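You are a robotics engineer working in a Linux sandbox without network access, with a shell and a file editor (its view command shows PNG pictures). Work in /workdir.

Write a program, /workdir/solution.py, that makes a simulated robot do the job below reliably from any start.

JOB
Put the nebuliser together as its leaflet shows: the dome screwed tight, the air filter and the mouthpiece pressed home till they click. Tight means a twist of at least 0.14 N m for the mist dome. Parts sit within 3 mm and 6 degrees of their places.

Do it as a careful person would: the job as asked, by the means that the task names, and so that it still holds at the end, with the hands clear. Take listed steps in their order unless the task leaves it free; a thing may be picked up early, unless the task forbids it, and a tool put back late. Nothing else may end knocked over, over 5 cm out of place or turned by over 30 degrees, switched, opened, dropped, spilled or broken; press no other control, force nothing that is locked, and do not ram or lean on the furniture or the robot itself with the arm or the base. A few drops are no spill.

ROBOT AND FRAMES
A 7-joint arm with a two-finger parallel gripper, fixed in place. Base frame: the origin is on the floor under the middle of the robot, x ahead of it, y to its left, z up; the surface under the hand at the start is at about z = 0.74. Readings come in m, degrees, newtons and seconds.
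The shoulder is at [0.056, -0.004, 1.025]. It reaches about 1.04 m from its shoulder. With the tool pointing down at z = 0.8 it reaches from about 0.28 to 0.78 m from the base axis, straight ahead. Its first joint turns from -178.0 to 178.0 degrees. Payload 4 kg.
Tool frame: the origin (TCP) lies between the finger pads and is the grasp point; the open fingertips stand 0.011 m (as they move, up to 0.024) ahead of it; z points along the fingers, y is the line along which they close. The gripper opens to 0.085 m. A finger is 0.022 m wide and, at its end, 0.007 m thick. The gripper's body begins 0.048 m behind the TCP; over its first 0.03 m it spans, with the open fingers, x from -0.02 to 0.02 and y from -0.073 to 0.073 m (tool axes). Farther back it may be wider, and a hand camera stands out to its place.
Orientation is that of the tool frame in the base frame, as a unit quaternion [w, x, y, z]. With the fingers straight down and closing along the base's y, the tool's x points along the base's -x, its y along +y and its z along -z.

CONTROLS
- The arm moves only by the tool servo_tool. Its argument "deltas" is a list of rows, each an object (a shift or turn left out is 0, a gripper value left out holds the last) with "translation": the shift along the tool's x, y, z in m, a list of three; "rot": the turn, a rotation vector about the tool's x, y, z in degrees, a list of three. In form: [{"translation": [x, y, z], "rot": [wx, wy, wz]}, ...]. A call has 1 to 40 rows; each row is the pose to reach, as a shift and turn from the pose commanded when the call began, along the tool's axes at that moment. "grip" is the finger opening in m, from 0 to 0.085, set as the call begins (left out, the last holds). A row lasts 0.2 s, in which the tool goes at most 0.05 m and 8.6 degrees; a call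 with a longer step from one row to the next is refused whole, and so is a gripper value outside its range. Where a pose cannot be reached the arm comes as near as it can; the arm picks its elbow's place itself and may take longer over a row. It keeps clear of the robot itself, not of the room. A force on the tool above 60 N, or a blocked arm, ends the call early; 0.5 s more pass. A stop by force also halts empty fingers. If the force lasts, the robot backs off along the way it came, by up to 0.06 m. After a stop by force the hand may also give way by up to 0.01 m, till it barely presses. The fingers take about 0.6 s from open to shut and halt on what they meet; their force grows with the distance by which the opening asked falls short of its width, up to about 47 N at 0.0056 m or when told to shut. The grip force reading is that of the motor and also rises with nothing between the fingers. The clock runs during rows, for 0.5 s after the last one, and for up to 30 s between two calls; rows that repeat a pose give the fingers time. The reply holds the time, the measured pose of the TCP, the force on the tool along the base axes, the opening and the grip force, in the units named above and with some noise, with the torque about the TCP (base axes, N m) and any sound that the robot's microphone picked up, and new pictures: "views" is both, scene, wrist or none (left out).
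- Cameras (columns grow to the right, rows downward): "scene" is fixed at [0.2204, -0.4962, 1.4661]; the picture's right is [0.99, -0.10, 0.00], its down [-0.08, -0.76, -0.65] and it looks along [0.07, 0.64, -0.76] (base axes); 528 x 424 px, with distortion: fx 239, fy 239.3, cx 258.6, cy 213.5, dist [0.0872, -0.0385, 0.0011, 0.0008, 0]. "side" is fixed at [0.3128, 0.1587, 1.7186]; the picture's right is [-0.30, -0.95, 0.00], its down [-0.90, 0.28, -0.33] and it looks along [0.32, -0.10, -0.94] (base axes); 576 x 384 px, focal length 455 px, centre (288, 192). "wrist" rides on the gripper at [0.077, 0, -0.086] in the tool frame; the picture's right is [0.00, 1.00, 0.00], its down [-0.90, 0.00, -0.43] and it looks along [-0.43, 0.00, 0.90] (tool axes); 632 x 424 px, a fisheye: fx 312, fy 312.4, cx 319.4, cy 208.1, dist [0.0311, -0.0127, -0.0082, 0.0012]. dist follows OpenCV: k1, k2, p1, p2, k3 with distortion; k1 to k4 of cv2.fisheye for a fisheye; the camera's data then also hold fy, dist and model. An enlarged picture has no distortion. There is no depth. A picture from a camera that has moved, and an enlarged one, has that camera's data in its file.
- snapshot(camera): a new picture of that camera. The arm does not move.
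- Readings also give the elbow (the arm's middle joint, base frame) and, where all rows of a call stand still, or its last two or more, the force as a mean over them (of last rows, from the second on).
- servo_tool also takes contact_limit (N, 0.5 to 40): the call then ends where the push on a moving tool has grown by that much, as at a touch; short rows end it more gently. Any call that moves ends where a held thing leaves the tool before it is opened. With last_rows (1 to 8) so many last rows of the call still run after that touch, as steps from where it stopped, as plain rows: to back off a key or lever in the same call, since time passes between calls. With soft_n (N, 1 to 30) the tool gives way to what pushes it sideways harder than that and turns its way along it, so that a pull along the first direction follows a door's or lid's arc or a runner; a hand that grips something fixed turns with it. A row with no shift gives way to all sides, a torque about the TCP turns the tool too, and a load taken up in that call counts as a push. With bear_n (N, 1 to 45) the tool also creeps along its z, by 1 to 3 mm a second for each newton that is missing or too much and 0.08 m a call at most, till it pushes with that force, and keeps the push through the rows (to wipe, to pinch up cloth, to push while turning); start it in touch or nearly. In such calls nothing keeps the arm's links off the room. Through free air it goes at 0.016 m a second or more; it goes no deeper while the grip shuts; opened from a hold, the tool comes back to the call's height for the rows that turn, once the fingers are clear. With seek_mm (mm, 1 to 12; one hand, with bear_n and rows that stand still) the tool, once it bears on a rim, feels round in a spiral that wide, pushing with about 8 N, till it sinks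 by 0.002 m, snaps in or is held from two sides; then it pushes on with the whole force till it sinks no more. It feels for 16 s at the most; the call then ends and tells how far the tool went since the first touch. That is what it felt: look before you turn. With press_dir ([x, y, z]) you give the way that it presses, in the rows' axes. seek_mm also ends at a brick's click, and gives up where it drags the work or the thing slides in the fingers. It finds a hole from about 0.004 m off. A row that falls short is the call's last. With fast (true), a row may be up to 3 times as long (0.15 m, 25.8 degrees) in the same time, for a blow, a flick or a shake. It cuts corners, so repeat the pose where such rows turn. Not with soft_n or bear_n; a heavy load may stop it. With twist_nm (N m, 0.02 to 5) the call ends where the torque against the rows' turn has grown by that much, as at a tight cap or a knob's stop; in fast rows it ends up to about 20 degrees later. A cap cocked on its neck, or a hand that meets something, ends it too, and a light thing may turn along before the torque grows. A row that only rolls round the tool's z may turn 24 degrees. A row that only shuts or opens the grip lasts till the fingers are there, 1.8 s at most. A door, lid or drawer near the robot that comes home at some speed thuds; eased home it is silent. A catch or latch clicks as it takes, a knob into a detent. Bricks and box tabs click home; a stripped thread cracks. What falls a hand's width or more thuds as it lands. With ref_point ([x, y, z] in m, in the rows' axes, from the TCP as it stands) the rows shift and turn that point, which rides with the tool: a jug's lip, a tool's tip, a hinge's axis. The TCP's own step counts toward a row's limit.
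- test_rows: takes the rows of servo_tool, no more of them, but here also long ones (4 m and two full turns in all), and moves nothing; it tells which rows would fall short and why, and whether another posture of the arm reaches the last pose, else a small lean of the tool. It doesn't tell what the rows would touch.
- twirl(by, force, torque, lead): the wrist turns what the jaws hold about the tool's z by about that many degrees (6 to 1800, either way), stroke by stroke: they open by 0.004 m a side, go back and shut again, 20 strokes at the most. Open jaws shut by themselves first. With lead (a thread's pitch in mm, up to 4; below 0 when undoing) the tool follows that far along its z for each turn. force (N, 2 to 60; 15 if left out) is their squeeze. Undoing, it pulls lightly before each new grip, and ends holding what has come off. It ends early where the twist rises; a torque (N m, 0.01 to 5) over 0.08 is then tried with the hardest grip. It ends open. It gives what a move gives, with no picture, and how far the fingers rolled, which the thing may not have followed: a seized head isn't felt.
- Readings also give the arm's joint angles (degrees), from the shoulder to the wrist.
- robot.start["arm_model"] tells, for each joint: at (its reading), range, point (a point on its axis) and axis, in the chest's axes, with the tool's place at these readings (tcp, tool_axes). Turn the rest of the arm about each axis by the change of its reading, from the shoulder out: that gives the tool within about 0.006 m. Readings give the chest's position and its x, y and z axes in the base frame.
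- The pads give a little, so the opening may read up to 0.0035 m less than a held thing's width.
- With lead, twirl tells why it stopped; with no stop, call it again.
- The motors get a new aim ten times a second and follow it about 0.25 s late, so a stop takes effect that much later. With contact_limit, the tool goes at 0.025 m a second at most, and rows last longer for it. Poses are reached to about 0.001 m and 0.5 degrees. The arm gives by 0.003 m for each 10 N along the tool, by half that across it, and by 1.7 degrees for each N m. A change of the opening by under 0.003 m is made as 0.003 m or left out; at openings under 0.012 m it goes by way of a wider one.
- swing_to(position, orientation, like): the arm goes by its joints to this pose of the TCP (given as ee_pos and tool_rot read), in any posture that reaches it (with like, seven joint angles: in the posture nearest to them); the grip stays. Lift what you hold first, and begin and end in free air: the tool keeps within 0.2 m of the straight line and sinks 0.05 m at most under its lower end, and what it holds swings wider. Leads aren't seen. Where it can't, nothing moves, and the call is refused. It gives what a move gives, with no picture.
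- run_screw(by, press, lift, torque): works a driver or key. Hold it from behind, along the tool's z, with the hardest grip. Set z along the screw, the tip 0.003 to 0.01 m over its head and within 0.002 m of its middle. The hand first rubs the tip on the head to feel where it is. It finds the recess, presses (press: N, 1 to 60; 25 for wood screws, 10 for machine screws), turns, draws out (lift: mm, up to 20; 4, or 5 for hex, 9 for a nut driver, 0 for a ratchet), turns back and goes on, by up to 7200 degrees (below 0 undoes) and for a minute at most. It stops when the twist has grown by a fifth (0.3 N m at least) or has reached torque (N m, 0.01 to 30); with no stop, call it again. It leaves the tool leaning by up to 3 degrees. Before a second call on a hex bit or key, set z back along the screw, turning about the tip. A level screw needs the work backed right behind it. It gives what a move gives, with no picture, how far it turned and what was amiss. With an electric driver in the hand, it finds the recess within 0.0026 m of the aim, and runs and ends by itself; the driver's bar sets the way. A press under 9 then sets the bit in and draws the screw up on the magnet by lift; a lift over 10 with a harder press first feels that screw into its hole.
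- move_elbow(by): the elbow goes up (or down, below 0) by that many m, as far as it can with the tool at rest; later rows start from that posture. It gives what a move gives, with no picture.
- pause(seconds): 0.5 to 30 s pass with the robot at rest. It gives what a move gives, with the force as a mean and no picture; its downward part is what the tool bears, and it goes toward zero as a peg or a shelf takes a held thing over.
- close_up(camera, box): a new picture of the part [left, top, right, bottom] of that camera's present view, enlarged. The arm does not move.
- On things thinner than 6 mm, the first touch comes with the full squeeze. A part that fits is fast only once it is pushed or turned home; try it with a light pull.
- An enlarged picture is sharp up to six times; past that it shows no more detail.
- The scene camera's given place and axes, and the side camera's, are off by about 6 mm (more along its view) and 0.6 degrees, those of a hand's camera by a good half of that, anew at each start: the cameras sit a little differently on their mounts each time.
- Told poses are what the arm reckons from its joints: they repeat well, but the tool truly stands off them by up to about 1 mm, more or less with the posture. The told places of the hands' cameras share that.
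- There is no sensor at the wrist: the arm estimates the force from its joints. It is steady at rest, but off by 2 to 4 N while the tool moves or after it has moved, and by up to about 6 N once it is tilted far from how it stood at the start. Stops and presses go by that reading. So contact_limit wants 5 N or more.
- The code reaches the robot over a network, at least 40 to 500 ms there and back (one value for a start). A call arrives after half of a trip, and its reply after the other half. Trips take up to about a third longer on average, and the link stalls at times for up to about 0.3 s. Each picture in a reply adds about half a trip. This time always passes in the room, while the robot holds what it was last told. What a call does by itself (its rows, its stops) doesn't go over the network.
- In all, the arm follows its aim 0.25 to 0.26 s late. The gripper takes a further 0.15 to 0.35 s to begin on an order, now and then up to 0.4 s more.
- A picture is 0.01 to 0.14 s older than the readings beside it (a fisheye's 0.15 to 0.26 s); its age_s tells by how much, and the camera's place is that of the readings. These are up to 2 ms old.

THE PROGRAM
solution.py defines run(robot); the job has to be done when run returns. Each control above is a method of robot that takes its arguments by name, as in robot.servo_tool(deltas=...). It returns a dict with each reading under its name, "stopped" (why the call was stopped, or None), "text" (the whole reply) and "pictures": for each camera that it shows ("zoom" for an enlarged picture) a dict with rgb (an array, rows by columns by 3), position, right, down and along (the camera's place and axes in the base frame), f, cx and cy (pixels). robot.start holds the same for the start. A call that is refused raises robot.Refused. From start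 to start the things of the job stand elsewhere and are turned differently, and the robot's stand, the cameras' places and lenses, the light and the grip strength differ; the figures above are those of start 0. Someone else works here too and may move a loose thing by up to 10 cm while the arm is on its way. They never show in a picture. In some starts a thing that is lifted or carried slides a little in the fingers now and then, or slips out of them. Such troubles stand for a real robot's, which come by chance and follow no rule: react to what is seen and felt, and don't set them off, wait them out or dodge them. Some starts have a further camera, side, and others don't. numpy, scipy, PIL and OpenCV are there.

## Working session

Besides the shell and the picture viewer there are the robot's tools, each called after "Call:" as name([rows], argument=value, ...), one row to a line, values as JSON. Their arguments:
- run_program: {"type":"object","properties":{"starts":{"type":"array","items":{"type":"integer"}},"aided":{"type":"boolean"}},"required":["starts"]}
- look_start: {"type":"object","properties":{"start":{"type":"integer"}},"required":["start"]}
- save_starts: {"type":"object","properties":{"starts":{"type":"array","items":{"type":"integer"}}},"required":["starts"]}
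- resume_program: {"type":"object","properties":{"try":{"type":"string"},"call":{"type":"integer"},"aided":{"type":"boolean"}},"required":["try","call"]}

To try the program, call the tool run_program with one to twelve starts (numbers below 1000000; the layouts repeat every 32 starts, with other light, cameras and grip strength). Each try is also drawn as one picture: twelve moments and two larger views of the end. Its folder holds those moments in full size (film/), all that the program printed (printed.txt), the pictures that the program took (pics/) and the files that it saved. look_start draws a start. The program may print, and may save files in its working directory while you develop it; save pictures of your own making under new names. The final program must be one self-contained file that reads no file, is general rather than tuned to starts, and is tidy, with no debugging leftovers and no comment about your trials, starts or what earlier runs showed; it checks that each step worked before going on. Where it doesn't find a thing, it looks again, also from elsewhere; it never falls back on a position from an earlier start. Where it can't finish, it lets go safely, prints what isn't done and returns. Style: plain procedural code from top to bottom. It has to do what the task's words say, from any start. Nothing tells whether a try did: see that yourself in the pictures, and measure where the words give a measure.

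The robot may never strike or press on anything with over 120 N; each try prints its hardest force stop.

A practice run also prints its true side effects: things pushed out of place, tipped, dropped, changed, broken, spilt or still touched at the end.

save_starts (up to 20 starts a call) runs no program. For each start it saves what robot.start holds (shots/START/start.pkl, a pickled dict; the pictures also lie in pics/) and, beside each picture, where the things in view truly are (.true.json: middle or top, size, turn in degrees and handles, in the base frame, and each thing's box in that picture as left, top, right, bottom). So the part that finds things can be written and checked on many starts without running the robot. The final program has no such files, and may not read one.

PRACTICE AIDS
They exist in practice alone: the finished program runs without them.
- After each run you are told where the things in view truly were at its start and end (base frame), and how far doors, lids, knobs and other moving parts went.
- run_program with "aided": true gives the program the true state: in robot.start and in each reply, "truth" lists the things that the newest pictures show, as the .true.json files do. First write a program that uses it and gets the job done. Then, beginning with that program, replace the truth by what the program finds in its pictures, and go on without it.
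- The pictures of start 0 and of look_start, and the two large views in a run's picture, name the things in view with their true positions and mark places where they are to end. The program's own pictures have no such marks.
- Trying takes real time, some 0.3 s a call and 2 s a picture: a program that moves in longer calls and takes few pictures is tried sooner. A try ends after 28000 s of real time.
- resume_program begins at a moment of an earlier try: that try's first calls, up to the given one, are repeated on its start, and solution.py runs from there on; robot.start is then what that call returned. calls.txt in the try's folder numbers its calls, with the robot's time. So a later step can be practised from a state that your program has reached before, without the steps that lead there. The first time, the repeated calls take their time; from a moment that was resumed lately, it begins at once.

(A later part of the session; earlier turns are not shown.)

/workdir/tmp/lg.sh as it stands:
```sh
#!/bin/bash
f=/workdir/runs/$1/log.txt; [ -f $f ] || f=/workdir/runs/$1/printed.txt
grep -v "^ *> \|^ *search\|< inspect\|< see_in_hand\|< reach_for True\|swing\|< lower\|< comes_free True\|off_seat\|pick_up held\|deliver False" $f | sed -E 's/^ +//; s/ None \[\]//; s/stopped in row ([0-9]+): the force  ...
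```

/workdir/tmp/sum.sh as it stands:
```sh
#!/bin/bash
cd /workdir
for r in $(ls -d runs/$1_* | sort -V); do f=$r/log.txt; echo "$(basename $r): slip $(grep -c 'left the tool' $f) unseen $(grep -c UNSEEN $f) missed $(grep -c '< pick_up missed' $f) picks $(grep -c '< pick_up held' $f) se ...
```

```bash
cd /workdir; tmp/sum.sh 028; tmp/lg.sh 028_start24 | grep -v "move_elbow\|search_askew" | awk '/fit_part True/{n++} n>=4' | cut -c1-130 | head -60
```

```text
028_start21: slip 0 unseen 0 missed 0 picks 8 seek 0 nopress 0 noplan 0 noend 0 screw 1 OOR 0 limit 0 tw 0.25, 0.51
028_start22: slip 6 unseen 4 missed 0 picks 20 seek 0 nopress 0 noplan 0 noend 1 screw 1 OOR 0 limit 0 tw 0.68, 0.74
028_start23: slip 2 unseen 2 missed 0 picks 9 seek 0 nopress 0 noplan 0 noend 0 screw 1 OOR 0 limit 0 tw 0.76, 0.65
028_start24: slip 0 unseen 14 missed 1 picks 8 seek 4 nopress 3 noplan 1 noend 0 screw 1 OOR 0 limit 0 tw 0.76, 0.74
028_start25: slip 0 unseen 0 missed 1 picks 8 seek 0 nopress 0 noplan 0 noend 0 screw 1 OOR 0 limit 0 tw 0.63, 0.81
028_start26: slip 2 unseen 1 missed 0 picks 11 seek 0 nopress 0 noplan 0 noend 0 screw 1 OOR 1 limit 0 tw 0.59, 0.64
028_start27: slip 1 unseen 0 missed 0 picks 9 seek 0 nopress 0 noplan 0 noend 0 screw 1 OOR 0 limit 0 tw 0.6, 0.63
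028_start28: slip 2 unseen 0 missed 0 picks 9 seek 0 nopress 0 noplan 0 noend 0 screw 1 OOR 0 limit 0 tw 0.57, 0.71
028_start29: slip 0 unseen 3 missed 0 picks 12 seek 3 nopress 3 noplan 0 noend 0 screw 1 OOR 0 limit 0 tw 0.65, 0.75
028_start30: slip 3 unseen 1 missed 0 picks 10 seek 0 nopress 0 noplan 0 noend 0 screw 1 OOR 0 limit 0 tw 0.69, 0.57
028_start31: slip 0 unseen 1 missed 1 picks 9 seek 0 nopress 0 noplan 0 noend 0 screw 1 OOR 0 limit 0 tw 0.63, 0.69
< fit_part True
seen mouthpiece 0.88 pic 46 <[535.1 173.6 754.4] z[0.52,-0.85,-0.06] x[-0.09,0.02,-1.0]>
< choose_move (<[-17.6   0.   22.6] z[0.91,0,-0.42] x[0.42,0,0.91]>,0.0258,0.0080)
reach_for agree 0.94 pic 47 <[535.5 173.  755.4] z[0.52,-0.85,-0.08] x[-0.1,0.03,-0.99]>
< choose_end (<[558.9  20.  740. ] z[0,0,1.0] x[0,-1.0,0]>,0.0080,False)
hand agree 0.92 pic 48 moved [ 0.1 -0.1  0.1] [-0.2 -0.3 -0.2]
! 368 [0.5592,0.0375,0.7632] F [1.7,-1.8,2.3] w 0.0256 TOUCH4
seen mouthpiece 0.88 pic 50 <[558.6  19.4 740.1] z[0,0,1.0] x[-0.01,-1.0,0]>
< choose_move (<[-0.  -1.6 28.2] z[0,0.09,-1.0] x[0,1.0,0.09]>,0.0258,0.0080)
reach_for agree 0.93 pic 51 <[558.2  19.1 740.1] z[0,0,1.0] x[-0.02,-1.0,0]>
< choose_end (<[693.8 -30.8 876. ] z[0,0,1.0] x[-0.04,-1.0,0]>,0.0040,True)
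hand agree 0.62 pic 52 moved [ 0.7 -0.1 -1.1] [-0.1  0.5 -1.1]
! 398 [0.6929,-0.0312,0.9181] F [0.3,-1.0,1.6] w 0.0256 TOUCH14
! 399 [0.6935,-0.0311,0.919] F [0.4,0.1,2.2] w 0.0256 TOUCH5
! 400 [0.6927,-0.0305,0.9101] F [-2.5,-0.7,-1.3] w 0.0256 stopped in row 3: it sank and bears again,or is held from two sides;  []
< feel_for_opening 0.0089
! 401 pause [0.6927,-0.0305,0.9101] F [-2.4,-0.6,-1.1] w 0.0256
< press_home False
< feel_for_opening -0.0007
< choose_end (<[588.9 310.  740. ] z[0,0,1.0] x[0,-1.0,0]>,0.0080,False)
hand agree 0.64 pic 53 moved [2.2 0.3 1.2] [ 0.2  0.8 -0.4]
! 427 [0.5847,0.3106,0.7649] F [1.5,-1.7,3.2] w 0.0256 TOUCH20
seen mouthpiece 0.90 pic 55 <[583.6 310.7 740.2] z[0,0,1.0] x[-0.01,-1.0,0]>
< choose_move (<[ 2.6  9.7 33.4] z[-0.02,-0.08,-1.0] x[0.26,0.96,-0.09]>,0.0258,0.0080)
reach_for agree 0.92 pic 56 <[583.1 311.3 740.1] z[0,0,1.0] x[-0.01,-1.0,0]>
< choose_end (<[695.5 -31.1 876. ] z[0,0,1.0] x[-0.04,-1.0,0]>,0.0040,True)
hand agree 0.71 pic 57 moved [ 1.4  0.  -1.1] [-0.  -0.  -0.2]
! 457 [0.7007,-0.0341,0.9221] F [1.0,-0.2,1.0] w 0.0248 TOUCH16
! 458 [0.7005,-0.0345,0.9217] F [1.9,-0.9,2.0] w 0.0248 TOUCH6
! 459 pause [0.7005,-0.0345,0.9217] F [1.9,-0.8,1.5] w 0.0248
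< press_home False
< feel_for_opening -0.0014
< choose_end (<[692.1 -31.7 876. ] z[0,0,1.0] x[-0.03,-1.0,0]>,0.0040,True)
hand agree 0.35 pic 58 moved [ 0.  -0.3  0.4] [ 0.  -0.6 -1.6]
! 490 [0.6968,-0.0336,0.9126] F [1.9,0.4,1.1] w 0.0244 TOUCH6
! 491 [0.6968,-0.0336,0.9126] F [1.9,0.8,1.2] w 0.0244 TOUCH6
! 492 pause [0.6969,-0.0335,0.9126] F [1.8,0.8,0.9] w 0.0244
< press_home False
< feel_for_opening -0.0003
! 511 [0.7,-0.0332,0.9066] F [1.8,0.2,5.5] w 0.0244 TOUCH10
< comes_free False
! 513 [0.7001,-0.033,0.9064] F [0.1,1.0,3.0] w 0.0336 None ['heard: thud']
! 514 [0.7002,-0.033,0.9066] F [0.2,1.0,2.8] w 0.0336 None ['heard: thud']
! 515 [0.7045,-0.0339,0.971] F [0.3,-1.4,-0.6] w 0.0336 None ['heard: thud']
< deliver True
UNSEEN mouthpiece 0.14 pic 60 <[692.  -29.2 873.5] z[-0.01,0,1.0] x[0.02,-1.0,0]>
UNSEEN mouthpiece 0.00 pic 62 <[692.2 -29.1 873.5] z[-0.01,0,1.0] x[0.02,-1.0,0]>
UNSEEN mouthpiece 0.00 pic 64 <[691.9 -28.7 873.5] z[-0.01,0,1.0] x[0.02,-1.0,0]>
UNSEEN mouthpiece 0.00 pic 66 <[691.9 -28.7 873.5] z[-0.01,0,1.0] x[0.02,-1.0,0]>
< find_all None
seen mouthpiece 0.58 pic 68 <[688.9 -29.9 877. ] z[0.03,-0.02,-1.0] x[-0.46,0.89,-0.03]>
< choose_move None
< make_room False
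UNSEEN mouthpiece 0.30 pic 70 <[688.4 -30.3 877. ] z[0.03,-0.02,-1.0] x[-0.46,0.89,-0.03]>
UNSEEN mouthpiece 0.00 pic 72 <[688.4 -30.3 877. ] z[0.03,-0.02,-1.0] x[-0.46,0.89,-0.03]>
UNSEEN mouthpiece 0.00 pic 74 <[688.4 -30.3 877. ] z[0.03,-0.02,-1.0] x[-0.46,0.89,-0.03]>
< find_all None
UNSEEN mouthpiece 0.25 pic 76 <[688.7 -30.  877. ] z[0.03,-0.02,-1.0] x[-0.46,0.89,-0.03]>
UNSEEN mouthpiece 0.00 pic 78 <[688.7 -30.2 877. ] z[0.03,-0.02,-1.0] x[-0.46,0.89,-0.03]>
UNSEEN mouthpiece 0.00 pic 80 <[688.7 -30.2 877. ] z[0.03,-0.02,-1.0] x[-0.46,0.89,-0.03]>
```

```bash
cd /workdir; ls runs | tail -30; wc -l src/*.py
```

```text
025_start10
025_start11
025_start12
025_start3
025_start4
025_start5
025_start6
025_start7
025_start8
025_start9
026_start7
027_start13
027_start14
027_start15
027_start16
027_start17
027_start18
027_start19
027_start20
028_start21
028_start22
028_start23
028_start24
028_start25
028_start26
028_start27
028_start28
028_start29
028_start30
028_start31
  213 src/a_shapes.py
  391 src/b_vision.py
  283 src/c_plan.py
  270 src/d_arm.py
  373 src/e_job.py
   76 src/z_dev.py
 1606 total
```

```bash
cd /workdir; cat src/e_job.py
```

```text
# ---------------------------------------------------------------- the job

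# In the leaflet's order. For each part: where its foot comes on the nebuliser, how high
# above that foot the fingers must stay, how far short of its seat it stops under a light
# touch, and how much less than its width the fingers are told.
PARTS = {
    "air filter": {"seat": PORT + Z * 56 * MM, "rim": 14 * MM, "short": 6 * MM, "squeeze": 8 * MM},
    "medicine cup": {"seat": COLLAR + Z * 56 * MM, "rim": 28 * MM, "short": 3 * MM, "squeeze": 3 * MM},
    "mist baffle": {"seat": COLLAR + Z * 89 * MM, "rim": 9 * MM, "short": 3 * MM, "squeeze": 8 * MM},
    "mist dome": {"seat": COLLAR + Z * 71 * MM, "rim": 10 * MM, "short": 9 * MM, "squeeze": 6 * MM},
    "mouthpiece": {"seat": COLLAR + Z * 136 * MM, "rim": 2 * MM, "short": 14.5 * MM, "squeeze": 8 * MM},
}
CLICKING = ("air filter", "mouthpiece")
LOOSE = ("medicine cup", "mist baffle")


def seat_of(name):
    return world["poses"]["nebuliser"] @ shift(PARTS[name]["seat"])


def off_seat(name):
    """How far a part is from its seat: sideways, upward, and in degrees."""
    offset = inverse(seat_of(name)) @ world["poses"][name]
    twist = angle(offset[:3, 2], Z) if SHAPES[name]["round"] else np.linalg.norm(turn_of(offset))
    moved = middle_of(name, offset) - SHAPES[name]["middle"]
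    return np.linalg.norm(moved[:2]), moved[2], twist


def aims_for(name):
    """Where to bring a part: its seat, else upright on the table, else some other way up there."""
    seat = seat_of(name)
    poses = np.array([seat @ turn(Z * heading) for heading in range(0, 360, 15 if SHAPES[name]["round"] else 360)])
    yield {"poses": poses, "costs": np.zeros(len(poses)), "holds": HOLDS[name][:1 if name in CLICKING else None],
           "floor": seat[2, 3] + PARTS[name]["rim"], "steepest": 23, "home": True}
    yield from table_aims(name)


def table_aims(name):
    for up in SHAPES[name]["rests"]:
        aim = table_aim(name, up)
        if len(aim["poses"]):
            yield aim


def choose_move(robot, name, aims):
    """The best grasp that serves the first aim that can be served, as (grasp, width, gap).
    Grasps like those that missed before come late."""
    mend_posture(robot)
    map_heights(name)
    for aim in aims:
        options, tried = moves(name, world["poses"][name], aim), []
        options.sort(key=lambda option: option[0] + 3 * sum(np.abs(option[1] @ option[2] - miss).max() < 0.2
                                                            for miss in world["misses"]))
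        for _, pose, grasp, width, end in options:
            tool, back = pose @ grasp, way_back(name, grasp, width)
            if any(np.abs(tool - a).max() + np.abs(end @ grasp - b).max() < 0.4 for a, b in tried):
                continue
            tried.append((tool, end @ grasp))
            gap = GAPS[min(tightness(tool[None], width, back)[0], 1)]
            path = [*route(world["tool"], tool @ shift(-Z * back), width + 2 * gap),
                    *route(tool, end @ grasp, width, load_of(name, grasp))]
            if in_reach(robot, path):
                world["poses"][name] = pose
                return grasp, width, gap
            if len(tried) > 10:
                break
    return None


def reach_for(robot, name, grasp, width, gap):
    """Bring the open fingers round a part, after a last look at it from just before them."""
    thing, pose = SHAPES[name], world["poses"][name]
    back = shift(-Z * way_back(name, grasp, width))
    map_heights()
    set_fingers(robot, width + 2 * gap)
    if not travel(robot, pose @ grasp @ back):
        return False
    view = look_at(robot, middle_of(name, pose), thing["size"] + 0.01)
    lean = 1e-4 if abs(pose[2, 2]) > 0.9999 else 1.5
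    pose = fit([view], thing, pose, (2, 2, 1, lean, lean, 2), floor=floor_under(name, pose))
    if agreement(view, thing, pose) < 0.4:
        return False
    world["poses"][name] = pose
    follow(robot, [pose @ grasp @ back])
    for _ in range(2):
        creep(robot, pose @ grasp, 8)
        if distance_to(pose @ grasp) < 2 * MM:
            return True
    follow(robot, [pose @ grasp @ back])
    return False


def let_go(robot, name, grasp, width, gap):
    set_fingers(robot, width + 2 * gap)
    world["held"] = None
    world["poses"][name] = world["tool"] @ inverse(grasp)
    away = world["tool"] @ shift(-Z * way_back(name, grasp, width))
    follow(robot, [away], 0.015)


def holding(width):
    return not world["slipped"] and width - 6 * MM < world["opening"] < width + 3 * MM


def comes_free(robot, width):
    """Pull lightly on what the fingers hold; if it does not come, ease off again."""
    start = world["tool"]
    if follow(robot, [shift(Z * 16 * MM) @ start], 2 * MM, contact_limit=8) and holding(width):
        follow(robot, [start], 2 * MM)
        return False
    return True


def pick_up(robot, name, grasp, width, gap):
    """Gives "held", "missed", or "fast" for a part that does not come with a light pull."""
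    world["misses"].append(world["poses"][name] @ grasp)
    if not reach_for(robot, name, grasp, width, gap):
        return "missed"
    set_fingers(robot, width - PARTS[name]["squeeze"])
    outcome = "missed" if not holding(width) else "held" if comes_free(robot, width) else "fast"
    if outcome == "held":
        world.update(held=(name, grasp, width, gap, world["poses"].pop(name)), misses=[])
    else:
        let_go(robot, name, grasp, width, gap)
    return outcome


def see_in_hand(view, name, grasp):
    """The grasp as the picture shows it, or None if the part is not between the fingers.
    The part may have slid and tipped between the pads, most likely straight down."""
    thing, tool, soft = SHAPES[name], view["tool"], softened(view, 1.5)
    slides = grid(span(-16, 16, 0.7), [0], span(-10, 22, 0.7)) @ tool[:3, :3].T
    pad = shift(Z * (fingertips(view["opening"]) - 12 * MM))
    starts = []
    for lean in range(-30, 31, 3):
        pose = tool @ pad @ turn(Y * lean) @ inverse(pad) @ inverse(grasp)
        doubt = 0.06 + 0.003 * np.linalg.norm(slides, axis=1) + 0.007 * abs(lean)
        votes = votes_for(soft, thing, pose, slides * MM) - doubt
        best = votes.argmax()
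        starts.append((votes[best], doubt[best], shift(slides[best] * MM) @ pose))
    down = -tool[:3, :3] @ (tool[2, :3] * (1, 0, 1))
    sunk = [(0, 0.04 * (depth > 0), shift(down * depth * MM) @ tool @ inverse(grasp)) for depth in range(0, 31, 2)]
    found = []
    for _, doubt, pose in sunk + best_first(starts)[:8]:
        pose = fit([view], thing, pose, (2, 0.3, 2, 0.7, 1.5, 0.7 if thing["round"] else 2), 1.5 * MM,
                   axes=tool[:3, :3])
        found.append((agreement(view, thing, pose) - doubt, pose))
    rating, pose = best_first(found)[0]
    return inverse(pose) @ tool if rating > 0.3 else None


def choose_end(robot, name, grasp, width, aims):
    """For the part as it is held, the best pose at the first aim that can be served."""
    for aim in aims:
        tool = aim["poses"][0] @ grasp
        if (all(hold[3] * MM != width for hold in aim["holds"]) or tilt_of(tool) > aim["steepest"] + 6
                or place(tool, fingers(width, 0))[:, 2].min() < aim["floor"] - MM):
            continue
        for _, _, end, gap in placings(name, aim, [(0, grasp)], width)[:8]:
            if in_reach(robot, route(world["tool"], end @ grasp, width, load_of(name, grasp))):
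                return end, gap, aim["home"]
    return None


def press_home(robot):
    """Push straight down, harder step by step, till the part clicks. Then ease off."""
    start = world["tool"][2, 3]
    rest = note(robot.pause(seconds=0.5))["mean force"][2]
    asked, clicked, force = 0, False, 0
    while not clicked and force < 46 and asked < 0.06 and not world["slipped"]:
        rows = rows_to([shift(-Z * share * 3 * MM) @ world["tool"] for share in (0.5, 1, 1, 1)])
        reply = note(robot.servo_tool(deltas=rows))
        asked += 3 * MM
        clicked, force = "snap" in reply["text"], reply["ft_force"][2] - rest
    follow(robot, [shift(Z * max(asked - start + world["tool"][2, 3], 0)) @ world["tool"]], 5 * MM)
    return clicked


def lower(robot, tool):
    """Lower the held part till it touches down. Gives how far that is above this pose of the tool."""
    follow(robot, [shift(Z * (world["tool"] - tool)[2, 3]) @ tool])
    short = np.inf
    while short > 2 * MM and not world["slipped"]:
        creep(robot, shift(-Z * 6 * MM) @ tool, 6, 24 * MM)
        before, short = short, (world["tool"] - tool)[2, 3]
        if short > before - MM:
            break
    return short


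def feel_for_opening(robot):
    """Feel round on a rim till the held part sinks in. Gives how far it sank."""
    before = world["tool"]
    note(robot.servo_tool(deltas=[{}] * 3, bear_n=10, seek_mm=4, press_dir=(-before[2, :3]).tolist()))
    return (before - world["tool"])[2, 3]


def set_in(robot, name, tool, width):
    """Set the held part into its seat, and press it home if it clicks. True if that worked."""
    short, allowed = lower(robot, tool), PARTS[name]["short"]
    if allowed < short < 0.02 and holding(width):
        short -= feel_for_opening(robot)
    if short > allowed or not holding(width):
        return False
    if name not in CLICKING or press_home(robot):
        return True
    if holding(width) and feel_for_opening(robot) > MM and press_home(robot):
        return True
    return not comes_free(robot, width)


def put_down(robot):
    """Lower what is held till it touches something, and let go."""
    name, grasp, width, gap, _ = world["held"]
    height = place(world["tool"], np.r_[load_of(name, grasp), fingers(width, 0)])[:, 2].min() - TABLE
    lower(robot, shift(-Z * height) @ world["tool"])
    let_go(robot, name, grasp, width, gap)


def note_fall(name, grasp):
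    """Expect a part that left the fingers on whatever lies under them."""
    spot = middle_of(name, world["tool"] @ inverse(grasp))
    floor = world["heights"][2][cells(spot)]
    world["poses"][name] = resting(SHAPES[name], Z, 0, spot, floor if floor < spot[2] else TABLE)
    world["held"] = None


def seat_in_view(view, name, grasp, end):
    """The end pose on the nebuliser as this view shows it, or None if the nebuliser has moved."""
    end = inverse(world["poses"]["nebuliser"]) @ end
    world["poses"][name] = view["tool"] @ inverse(grasp)
    registered = register([view])
    del world["poses"][name]
    if not registered:
        return None
    return view["tool"] @ inverse(registered[0]["tool"]) @ world["poses"]["nebuliser"] @ end


def deliver(robot, aims_of):
    """Carry the held part to the first aim that can be served, put it there and let go.
    True if it went into its seat."""
    name, grasp, width, gap, origin = world["held"]
    for attempt in range(8):
        if not holding(width):
            break
        mend_posture(robot)
        map_heights()
        choice = choose_end(robot, name, grasp, width, aims_of(name) if attempt < 4 else table_aims(name))
        end, gap, home = choice or (origin, gap, False)
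        load = load_of(name, grasp)
        if not travel(robot, raised([end @ grasp], width, load)[0], load) or not holding(width):
            continue
        spot = (middle_of(name, end) + middle_of(name, world["tool"] @ inverse(grasp))) / 2
        view = look_at(robot, spot, 0.09 if home else 0.06)
        seen = see_in_hand(view, name, grasp)
        if seen is None:
            aims_of = table_aims
            if home:
                continue
            break
        slid = np.linalg.norm(turn_of(inverse(grasp) @ seen)) > 5 or np.abs(seen - grasp)[:3, 3].max() > 5 * MM
        grasp = seen
        world["held"] = (name, grasp, width, gap, origin)
        if slid:
            continue
        if home:
            end = seat_in_view(view, name, grasp, end)
            if end is None:
                aims_of = aims_of if locate(robot, "nebuliser") else table_aims
                continue
            done = set_in(robot, name, end @ grasp, width)
        else:
            done = lower(robot, end @ grasp) < 10 * MM and holding(width)
            world["plain"][cells(middle_of(name, end))] &= done
        if done:
            let_go(robot, name, grasp, width, gap)
            return home
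        if holding(width):
            follow(robot, [shift(Z * 0.03) @ world["tool"]], 0.01)
    if holding(width):
        put_down(robot)
    else:
        note_fall(name, grasp)
        set_fingers(robot, width + 2 * GAPS[1])
    return False


def roll(robot):
    """Turn the tool clockwise by a degree and give the twist that the wrist reads."""
    return note(robot.servo_tool(deltas=[{"rot": [0, 0, 1]}] * 3))["moment"][2]


def screw_dome(robot):
    """Screw the dome down from where it rests on the collar. True once it is tight, which
    shows in the twist at the wrist, or in the heavy nebuliser turning along."""
    name, width = "mist dome", 58.6 * MM
    before = world["poses"]["nebuliser"]
    world["poses"][name] = seat_of(name) @ shift(Z * off_seat(name)[1])
    spins = np.array([shift(Z * 0.04) @ turn(Z * spin) @ DOWN for spin in range(0, 360, 15)])
    grasp = spins[awkwardness(world["poses"][name] @ spins).argmin()]
    if not reach_for(robot, name, grasp, width, 6 * MM):
        return False
    note(robot.twirl(by=1000, force=15, torque=0.2, lead=3))
    idle = max([roll(robot) for _ in range(4)])
    set_fingers(robot, width - 8 * MM)
    twists = []
    while len(twists) < 13 and sum(twist > 0.4 for twist in twists[-2:]) < 2:
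        twists.append(roll(robot) - idle)
    let_go(robot, name, inverse(seat_of(name)) @ world["tool"], width, 6 * MM)
    turned = locate(robot, "nebuliser") and turn_of(inverse(before) @ world["poses"]["nebuliser"])[2] < -3
    world["poses"][name] = seat_of(name)
    return min(twists[-2:]) > 0.4 or turned


def make_room(robot, name):
    """Move the nearest other loose part to a bare place. True if one was taken."""
    def apart(other):
        return np.linalg.norm(middle_of(other, world["poses"][other]) - middle_of(name, world["poses"][name]))

    for other in sorted(set(PARTS) & set(world["poses"]) - {name, *world["fitted"]}, key=apart):
        move = apart(other) < 0.15 and locate(robot, other) and choose_move(robot, other, table_aims(other))
        if move and pick_up(robot, other, *move) == "held":
            deliver(robot, table_aims)
            return True
    return False


def fit_part(robot, name):
    """Bring one part to its seat, by way of the table where one grasp will not do."""
    fast, world["misses"] = False, []
    for _ in range(15):
        if not locate(robot, name):
            return False
        aside, above, twist = off_seat(name)
        if aside < 3 * MM and abs(above) < 3 * MM and twist < 6 and (fast or name in LOOSE):
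            return True
        if name == "mist dome" and aside < 5 * MM and above < 10 * MM and twist < 6:
            fast = screw_dome(robot)
            continue
        move = choose_move(robot, name, aims_for(name))
        if move is None:
            if not make_room(robot, name):
                find_all(robot, SURVEYS[1])
            continue
        outcome = pick_up(robot, name, *move)
        fast = deliver(robot, aims_for) and name in CLICKING if outcome == "held" else outcome == "fast"
        if len(world["misses"]) % 3 == 2:
            find_all(robot, SURVEYS[0])
    return False


def assemble(robot):
    get_ready(robot)
    find_all(robot, SURVEYS[0])
    if locate(robot, "nebuliser"):
        for name in PARTS:
            if not fit_part(robot, name):
                break
            world["fitted"].append(name)
    swing_home(robot)


def run(robot):
    try:
        assemble(robot)
    except robot.Refused as refusal:
        print("The robot refused a move:", refusal)
        if world["held"]:
            put_down(robot)
    missing = [name for name in PARTS if name not in world["fitted"]]
    print("Not done: " + ", ".join(missing) if missing else "The nebuliser is assembled.")
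```

```bash
cd /workdir; cat src/d_arm.py; cat src/z_dev.py; cat tmp/lg.sh
```

```text
# ---------------------------------------------------------------- the arm

HOME = shift((0.43, 0, 1.08)) @ turn(Y * -20) @ DOWN
HOME_JOINTS = [0, 0, 0, 100, 0, 60, 0]


def note(reply):
    """Keep what a reply tells about the arm."""
    tool = shift(reply["ee_pos"])
    tool[:3, :3] = Rotation.from_quat(np.roll(reply["tool_rot"], -1)).as_matrix()
    world.update(tool=tool, opening=reply["width"], elbow=reply["elbow"], joints=reply["joint angles"])
    if "left the tool" in (reply.get("stopped") or ""):
        world["slipped"] = True
    return reply


def rows_to(tools):
    steps = inverse(world["tool"]) @ np.array(tools)
    return [{"translation": step[:3, 3].tolist(), "rot": turn_of(step).tolist()} for step in steps]


def between(start, end, step):
    """Poses on the straight way from start to end, the end included."""
    move, twist = end[:3, 3] - start[:3, 3], turn_of(inverse(start) @ end)
    count = int(max(np.linalg.norm(move) / step, np.linalg.norm(twist) / 7)) + 1
    return [shift(move * share) @ start @ turn(twist * share) for share in np.arange(1, count + 1) / count]


def follow(robot, path, step=0.035, **options):
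    """Move through the poses of a path and come to rest. Tells why it stopped short, if it did."""
    tools = [tool for start, end in zip([world["tool"], *path], path) for tool in between(start, end, step)]
    while tools:
        count = 16 if len(tools) > 19 else 19
        batch, tools = tools[:count], tools[count:]
        batch += [] if tools else batch[-1:] * 3
        batch = between(world["tool"], batch[0], 0.045)[:-1] + batch
        reply = note(robot.servo_tool(deltas=rows_to(batch), **options))
        if reply["stopped"]:
            return reply["stopped"]
    return None


def in_reach(robot, path):
    picked = np.linspace(0, len(path) - 1, min(len(path), 40)).round().astype(int)
    return "would fall short" not in robot.test_rows(deltas=rows_to(np.array(path)[picked]))


def distance_to(tool):
    return np.linalg.norm(tool[:3, 3] - world["tool"][:3, 3])


def mend_posture(robot):
    """Start afresh if the elbow has wandered to the side or behind the shoulder."""
    if world["joints"][1] < -12 or abs(world["joints"][2]) > 75:
        swing_home(robot)


def travel(robot, end, load=np.zeros((0, 3))):
    """Go to a pose by way of free air, keeping the elbow up. True if the tool got there."""
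    mend_posture(robot)
    if not in_reach(robot, route(world["tool"], end, world["opening"], load)):
        swing_home(robot)
    path = route(world["tool"], end, world["opening"], load)
    for leg in np.array_split(path[1:-1], len(path) // 16 + 1):
        if follow(robot, leg):
            return False
        sag = arm_at(world["tool"])[1][2] - world["elbow"][2]
        if sag > 0.06:
            note(robot.move_elbow(by=min(sag - 0.01, 0.3)))
    if distance_to(end) > 2 * MM:
        follow(robot, [end], 0.01, contact_limit=12)
    return distance_to(end) < 6 * MM


def creep(robot, end, limit, slow=14 * MM):
    """Go straight to a pose, slowly over the last stretch, unless the tool touches something first."""
    near = shift((world["tool"] - end)[:3, 3] * slow / max(distance_to(end), slow)) @ end
    return follow(robot, between(world["tool"], near, 5 * MM) + between(near, end, 1.5 * MM), contact_limit=limit)


def set_fingers(robot, opening):
    note(robot.servo_tool(deltas=[{}], grip=float(np.clip(opening, 0, 0.085))))
    note(robot.servo_tool(deltas=[{}, {}]))
    world["slipped"] = False


def swing_home(robot):
    """Rise, then take the posture that all plans start from."""
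    above = world["tool"].copy()
    above[2, 3] = max(above[2, 3], 1.12)
    follow(robot, [above])
    orientation = np.roll(Rotation.from_matrix(HOME[:3, :3]).as_quat(), 1)
    note(robot.swing_to(position=HOME[:3, 3].tolist(), orientation=orientation.tolist(), like=HOME_JOINTS))


def close_up(robot, box):
    picture = robot.close_up(camera="wrist", box=[int(edge) for edge in box])["pictures"]["zoom"]
    view = make_view(picture, world["tool"][:3, 3], world["opening"])
    world["tool"] = view["tool"]
    return view


def look_at(robot, spot, radius):
    """A close-up that shows everything within radius of a spot."""
    lens = world["lens"]
    seen = place(inverse(world["tool"] @ world["mount"]), spot)
    pixel = (lens["cx"], lens["cy"]) + lens["f"] * np.radians(angle(seen, Z)) * unit(seen[:2])
    half = np.clip(lens["f"] * radius / np.linalg.norm(seen), 53, 180)
    pixel = np.clip(pixel, half, np.array(lens["rgb"].shape[1::-1]) - half)
    return close_up(robot, [*(pixel - half), *(pixel + half)])


# ---------------------------------------------------------------- finding things

SURVEYS = [[(x, y, 20) for x, y in ((0.43, 0), (0.43, -0.28), (0.63, -0.28), (0.63, 0), (0.63, 0.28), (0.43, 0.28))],
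           [(x, y, 12) for x, y in ((0.48, 0.13), (0.45, 0.38), (0.62, 0.36), (0.68, 0.13), (0.68, -0.13),
                                    (0.62, -0.36), (0.45, -0.38), (0.48, -0.13))]]


def overhead(x, y, tilt, height=1.08):
    return shift((x, y, height)) @ turn(Y * -tilt) @ DOWN


def middle_of(name, pose):
    return place(pose, SHAPES[name]["middle"])


def on_nebuliser(name, pose):
    return name in PARTS and "nebuliser" in world["poses"] and middle_of(name, pose)[2] > TABLE + 0.06


def set_pose(name, pose):
    """Record where a thing is; what lies on the nebuliser goes along with it."""
    poses = world["poses"]
    if SHAPES[name]["round"] and abs(pose[2, 2]) < 0.99:
        up = pose[2, :3]
        pose = pose @ turn(Z * np.degrees(np.arctan2(up[1], up[0])))
    if name == "nebuliser":
        poses.update({part: pose @ inverse(poses[name]) @ poses[part]
                      for part in poses if on_nebuliser(part, poses[part])})
    poses[name] = pose


def get_ready(robot):
    """Calibrate the hand camera on the fingers and find the leaflet, which stands in the way."""
    world.update(poses={}, fitted=[], held=None, mount=MOUNT, lens=robot.start["pictures"]["wrist"])
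    note(robot.start)
    swing_home(robot)
    follow(robot, [overhead(0.43, 0, 57)], grip=0.085)
    back_of_table = close_up(robot, [150, 0, 490, 340])
    follow(robot, [HOME, overhead(0.66, 0.15, 38, 1.06)])
    pads = [close_up(robot, [130, 220, 260, 390]), close_up(robot, [380, 220, 510, 390])]
    set_fingers(robot, 0.04)
    calibrate(pads + [close_up(robot, [220, 180, 420, 380])])
    set_fingers(robot, 0.085)
    set_pose("leaflet", search_leaflet(back_of_table)[1])


def survey(robot, stations):
    """Pictures of the whole table from above."""
    swing_home(robot)
    views = []
    for station in stations:
        follow(robot, [overhead(*station)])
        views.append(close_up(robot, [195, 0, 445, 250]))
    light = np.concatenate([view["light"][::8, ::8].reshape(-1, 3) for view in views])
    world["grey"] = np.median(light[light[:, 1] > np.median(light[:, 1])], 0)
    world["plain"] = plain_table(views)
    return views


def sightings(views, name):
    """The likeliest few places of a thing in survey views, as (score, pose), best first."""
    found = []
    for view in views:
        lens = camera(view)
        ray = lens[:3, :3] @ np.r_[(np.array(view["light"].shape[1::-1]) / 2 - view["centre"]) / view["f"], 1]
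        found += search([view], name, lens[:3, 3] + ray * (TABLE - lens[2, 3]) / ray[2], 0.2, TABLE)
        if name != "nebuliser" and "nebuliser" in world["poses"] and "surveyed" in world:
            found += search([view], name, world["poses"]["nebuliser"][:3, 3], 0.1, TABLE + 0.07)
    apart = []
    for rating, pose in best_first(found):
        if all(np.linalg.norm(middle_of(name, pose) - middle_of(name, other)) > 0.04 for _, other in apart):
            apart.append((rating, pose))
    return [(rating, pose) for rating, pose in apart[:3] if rating > 0.3]


def floor_under(name, pose):
    """The height of the table or of the nebuliser's top if the thing rests there, else None."""
    lowest = place(pose, SHAPES[name]["hull"])[:, 2].min()
    return next((floor for floor in (TABLE, TABLE + 0.07) if abs(lowest - floor) < 3 * MM), None)


def register(views):
    """Correct the nebuliser's pose from views of it. Gives those that show it where it
    should be, each shifted so that it agrees with the corrected pose."""
    thing, before = SHAPES["nebuliser"], world["poses"]["nebuliser"]
    fits = [(view, fit([view], thing, before, (3, 3, 1.5, 0.2, 0.2, 3), 5 * MM)) for view in views]
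    fits = [(view, seen) for view, seen in fits if agreement(view, thing, seen) > 0.3]
    if fits:
        mean = np.mean([seen for _, seen in fits], 0)
        heading = np.degrees(np.arctan2(mean[1, 0], mean[0, 0]))
        set_pose("nebuliser", shift((*mean[:2, 3], TABLE)) @ turn(Z * heading))
    return [dict(view, tool=world["poses"]["nebuliser"] @ inverse(seen) @ view["tool"]) for view, seen in fits]


def view_twice(robot, spot, radius):
    """Close-ups of a spot from two sides."""
    load = load_of(*world["held"][:2]) if world["held"] else np.zeros((0, 3))
    views = []
    map_heights()
    for _ in range(2):
        mend_posture(robot)
        for tool in viewpoints(spot, views):
            if in_reach(robot, route(world["tool"], tool, world["opening"], load)) and travel(robot, tool, load):
                views.append(look_at(robot, spot, radius))
                break
    return views


def inspect(robot, name, pose):
    """Look closely where a thing should be, and record its pose if it is there."""
    thing, spot = SHAPES[name], middle_of(name, pose)
    views = view_twice(robot, spot + Z * 0.03 * (name == "nebuliser"), thing["size"] + 0.03)
    if on_nebuliser(name, pose):
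        views = register(views)
    if not views:
        return False
    found = search(views, name, spot, 0.04, floor_under(name, pose) or TABLE)
    if name in PARTS:
        for guess in [pose, seat_of(name)] if on_nebuliser(name, pose) else [pose]:
            guess = fit(views, thing, guess, (5, 5, 5, 10, 10, 10), 4 * MM)
            found.append((score(views, name, guess) - 0.05, guess))
        if best_first(found)[0][0] < 0.7:
            map_heights(name)
            askew = search_askew(views, name, spot, world["heights"][26][cells(spot)])
            found += [(rating - 0.05, guess) for rating, guess in askew]
    rating, pose = best_first(found)[0]
    if rating > 0.52:
        set_pose(name, pose)
    return rating > 0.52


def find_all(robot, stations):
    """Survey the table for all loose things; doubtful sightings get a closer look."""
    views = survey(robot, stations)
    names = [name for name in SHAPES if name not in ["leaflet", *world["fitted"]]
             and not (world["held"] and name == world["held"][0])]
    doubtful = {}
    for name in names:
        found = sightings(views, name)
        if found and (found[0][0] >= 0.7 or name not in world["poses"]):
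            set_pose(name, found[0][1])
        if found and found[0][0] < 0.7:
            doubtful[name] = found
    world["surveyed"] = True
    for name, found in doubtful.items():
        any(inspect(robot, name, pose) for _, pose in found)


def locate(robot, name):
    """Look where a thing was last seen, then over the whole table, then so from elsewhere."""
    for stations in SURVEYS + [None]:
        if name in world["poses"] and inspect(robot, name, world["poses"][name]):
            return True
        if stations:
            find_all(robot, stations)
    return False


# ================= DEV WRAPPER =================
import time as _t, pickle as _pk
np.set_printoptions(suppress=True, precision=1, linewidth=200)
_N = {"n": 0, "depth": 0, "truth": None}
_LOG = open("log.txt", "w")
def _p(*a): print(" " * _N["depth"] + " ".join(str(x) for x in a), file=_LOG, flush=True)
def _fmt(v):
    if isinstance(v, np.ndarray) and v.shape == (4, 4):
        return f"<{v[:3,3]*1000} z{np.round(v[:3,2],2).tolist()} x{np.round(v[:3,0],2).tolist()}>"
    if isinstance(v, list) and v and isinstance(v[0], tuple): v = v[0]
    if isinstance(v, (tuple, list)): return "(" + ",".join(_fmt(x) for x in v[:5]) + ")"
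    if isinstance(v, (float, np.floating)): return f"{v:.4f}"
    if isinstance(v, (str, bool, int, np.bool_)) or v is None: return str(v)
    return "."
def _wrap(fn):
    f = globals()[fn]
    def g(*a, **k):
        t = _t.process_time(); _p(">", fn, *[x for x in a if isinstance(x, str)]); _N["depth"] += 1
        try: r = f(*a, **k)
        finally: _N["depth"] -= 1
        _p("<", fn, _fmt(r), f"{_t.process_time()-t:.0f}s"); return r
    globals()[fn] = g
for _f in "get_ready find_all inspect choose_move reach_for pick_up choose_end press_home lower feel_for_opening comes_free make_room search_askew deliver screw_dome fit_part see_in_hand off_seat swing_home".split(): _wrap(_f)
_agreement = agreement
_mv = make_view
def make_view(picture, *a): return dict(_mv(picture, *a), raw=np.log(picture["rgb"].astype(np.float32) + 8))
def _save(view, thing, pose, tag):
    im = np.clip(np.exp(view["light"]) - 8, 0, 255).astype(np.uint8).copy()
    pts = outline(thing, pose, camera(view)[:3, 3])[0]; sh = in_sight(view, thing, pts)
    for u, s in zip(project(view, pts).clip(-999, 9999), sh):
        cv2.circle(im, (int(u[0] * 16), int(u[1] * 16)), 16, (255, 0, 0) if s else (0, 0, 255), -1, cv2.LINE_AA, 4)
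    _pk.dump(dict(rgb=cv2.imencode(".png", np.round(np.exp(view.get("raw", view["light"])) - 8).clip(0, 255).astype(np.uint8))[1], world={k: world[k] for k in ("mount", "grey", "poses")}, pose=pose, prior=_N.get("prior"), **{k: view[k] for k in ("tool", "opening", "f", "centre")}), open(f"v{_N['n']+1:03d}.pkl", "wb"))
    _N["n"] += 1; cv2.imwrite(f"d{_N['n']:03d}_{tag.replace(' ','_')}.jpg", im[..., ::-1])
def agreement(view, thing, pose):
    import sys
    r = _agreement(view, thing, pose); who = sys._getframe(1).f_code.co_name
    if who in ("reach_for",): _save(view, thing, pose, who); _p(who, f"agree {r:.2f} pic {_N['n']}", _fmt(pose))
    return r
_see = see_in_hand
def see_in_hand(view, name, grasp):
    _N["prior"] = grasp; r = _see(view, name, grasp); g = grasp if r is None else r
    _save(view, SHAPES[name], view["tool"] @ inverse(g), "hand")
    d = inverse(g) @ grasp
    _p("hand", f"agree {_agreement(view, SHAPES[name], view['tool'] @ inverse(g)):.2f} pic {_N['n']} moved", (place(inverse(g), SHAPES[name]['middle']) - place(inverse(grasp), SHAPES[name]['middle'])) * 1000, turn_of(d)); return r
_search = search
def search(views, name, centre, radius, floor):
    r = _search(views, name, centre, radius, floor)
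    if radius < 0.05: _N["views"] = views; _p("search", f"{r[0][0]:.2f}")
    return r
_roll = roll
def roll(robot):
    r = _roll(robot); _N.setdefault("tw", []).append(r); return r
_sd = screw_dome
def screw_dome(robot):
    _N["tw"] = []; r = _sd(robot); _p("twists", _N["tw"]); return r
_inspect = inspect
def inspect(robot, name, pose):
    _N["views"] = []; r = _inspect(robot, name, pose); pose = world["poses"].get(name, pose)
    for v in _N["views"]: _save(v, SHAPES[name], pose, name)
    _p("seen" if r else "UNSEEN", name, f"{score(_N['views'], name, pose) if _N['views'] else -1:.2f} pic {_N['n']}", _fmt(pose), "mid", middle_of(name, pose) * 1000); return r
class _R:
    def __init__(s, r): s.r = r; s.start = r.start; s.Refused = r.Refused; s.n = 0
    def __getattr__(s, k):
        def f(**a):
            r = getattr(s.r, k)(**a); s.n += 1
            if k == "test_rows":
                if "would fall short" in r: _p("! test", str(r["would fall short"])[:160])
            elif "ee_pos" in r and (r.get("stopped") or "heard" in r["text"] or "contact_limit" in a or "short" in r["text"] or k != "servo_tool" or abs(r["ft_force"][2]) > 9) and k != "close_up":
                _p("!", s.n, k, r["ee_pos"], "F", r["ft_force"], "w", r["width"], "q", [round(q) for q in r["joint angles"]], str(r.get("stopped"))[:70], [l for l in r["text"].split("\n") if "heard" in l or "short" in l])
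            return r
        return f
_run = run
def run(robot):
    _run(_R(robot))
#!/bin/bash
f=/workdir/runs/$1/log.txt; [ -f $f ] || f=/workdir/runs/$1/printed.txt
grep -v "^ *> \|^ *search\|< inspect\|< see_in_hand\|< reach_for True\|swing\|< lower\|< comes_free True\|off_seat\|pick_up held\|deliver False" $f | sed -E 's/^ +//; s/ None \[\]//; s/stopped in row ([0-9]+): the force on the tool changed.*/TOUCH\1/; s/servo_tool //; s/ q \[[^]]*\]//; s/ [0-9]+s$//; s/ mid \[.*//; s/^! test row [0-9, ]*\(row [0-9]*: ([^(;]*).*/! test \1/; s/out of reach, approached as far as the arm can/OOR/; s/ \(1 is at the shoulder\)//; s/-0\.0\b/0/g; s/\b0\.0\b/0/g; s/, /,/g' | grep -v "^! [0-9]* \[.*F \[[^]]*\] w [0-9.]*$" | uniq | cut -c1-150
```

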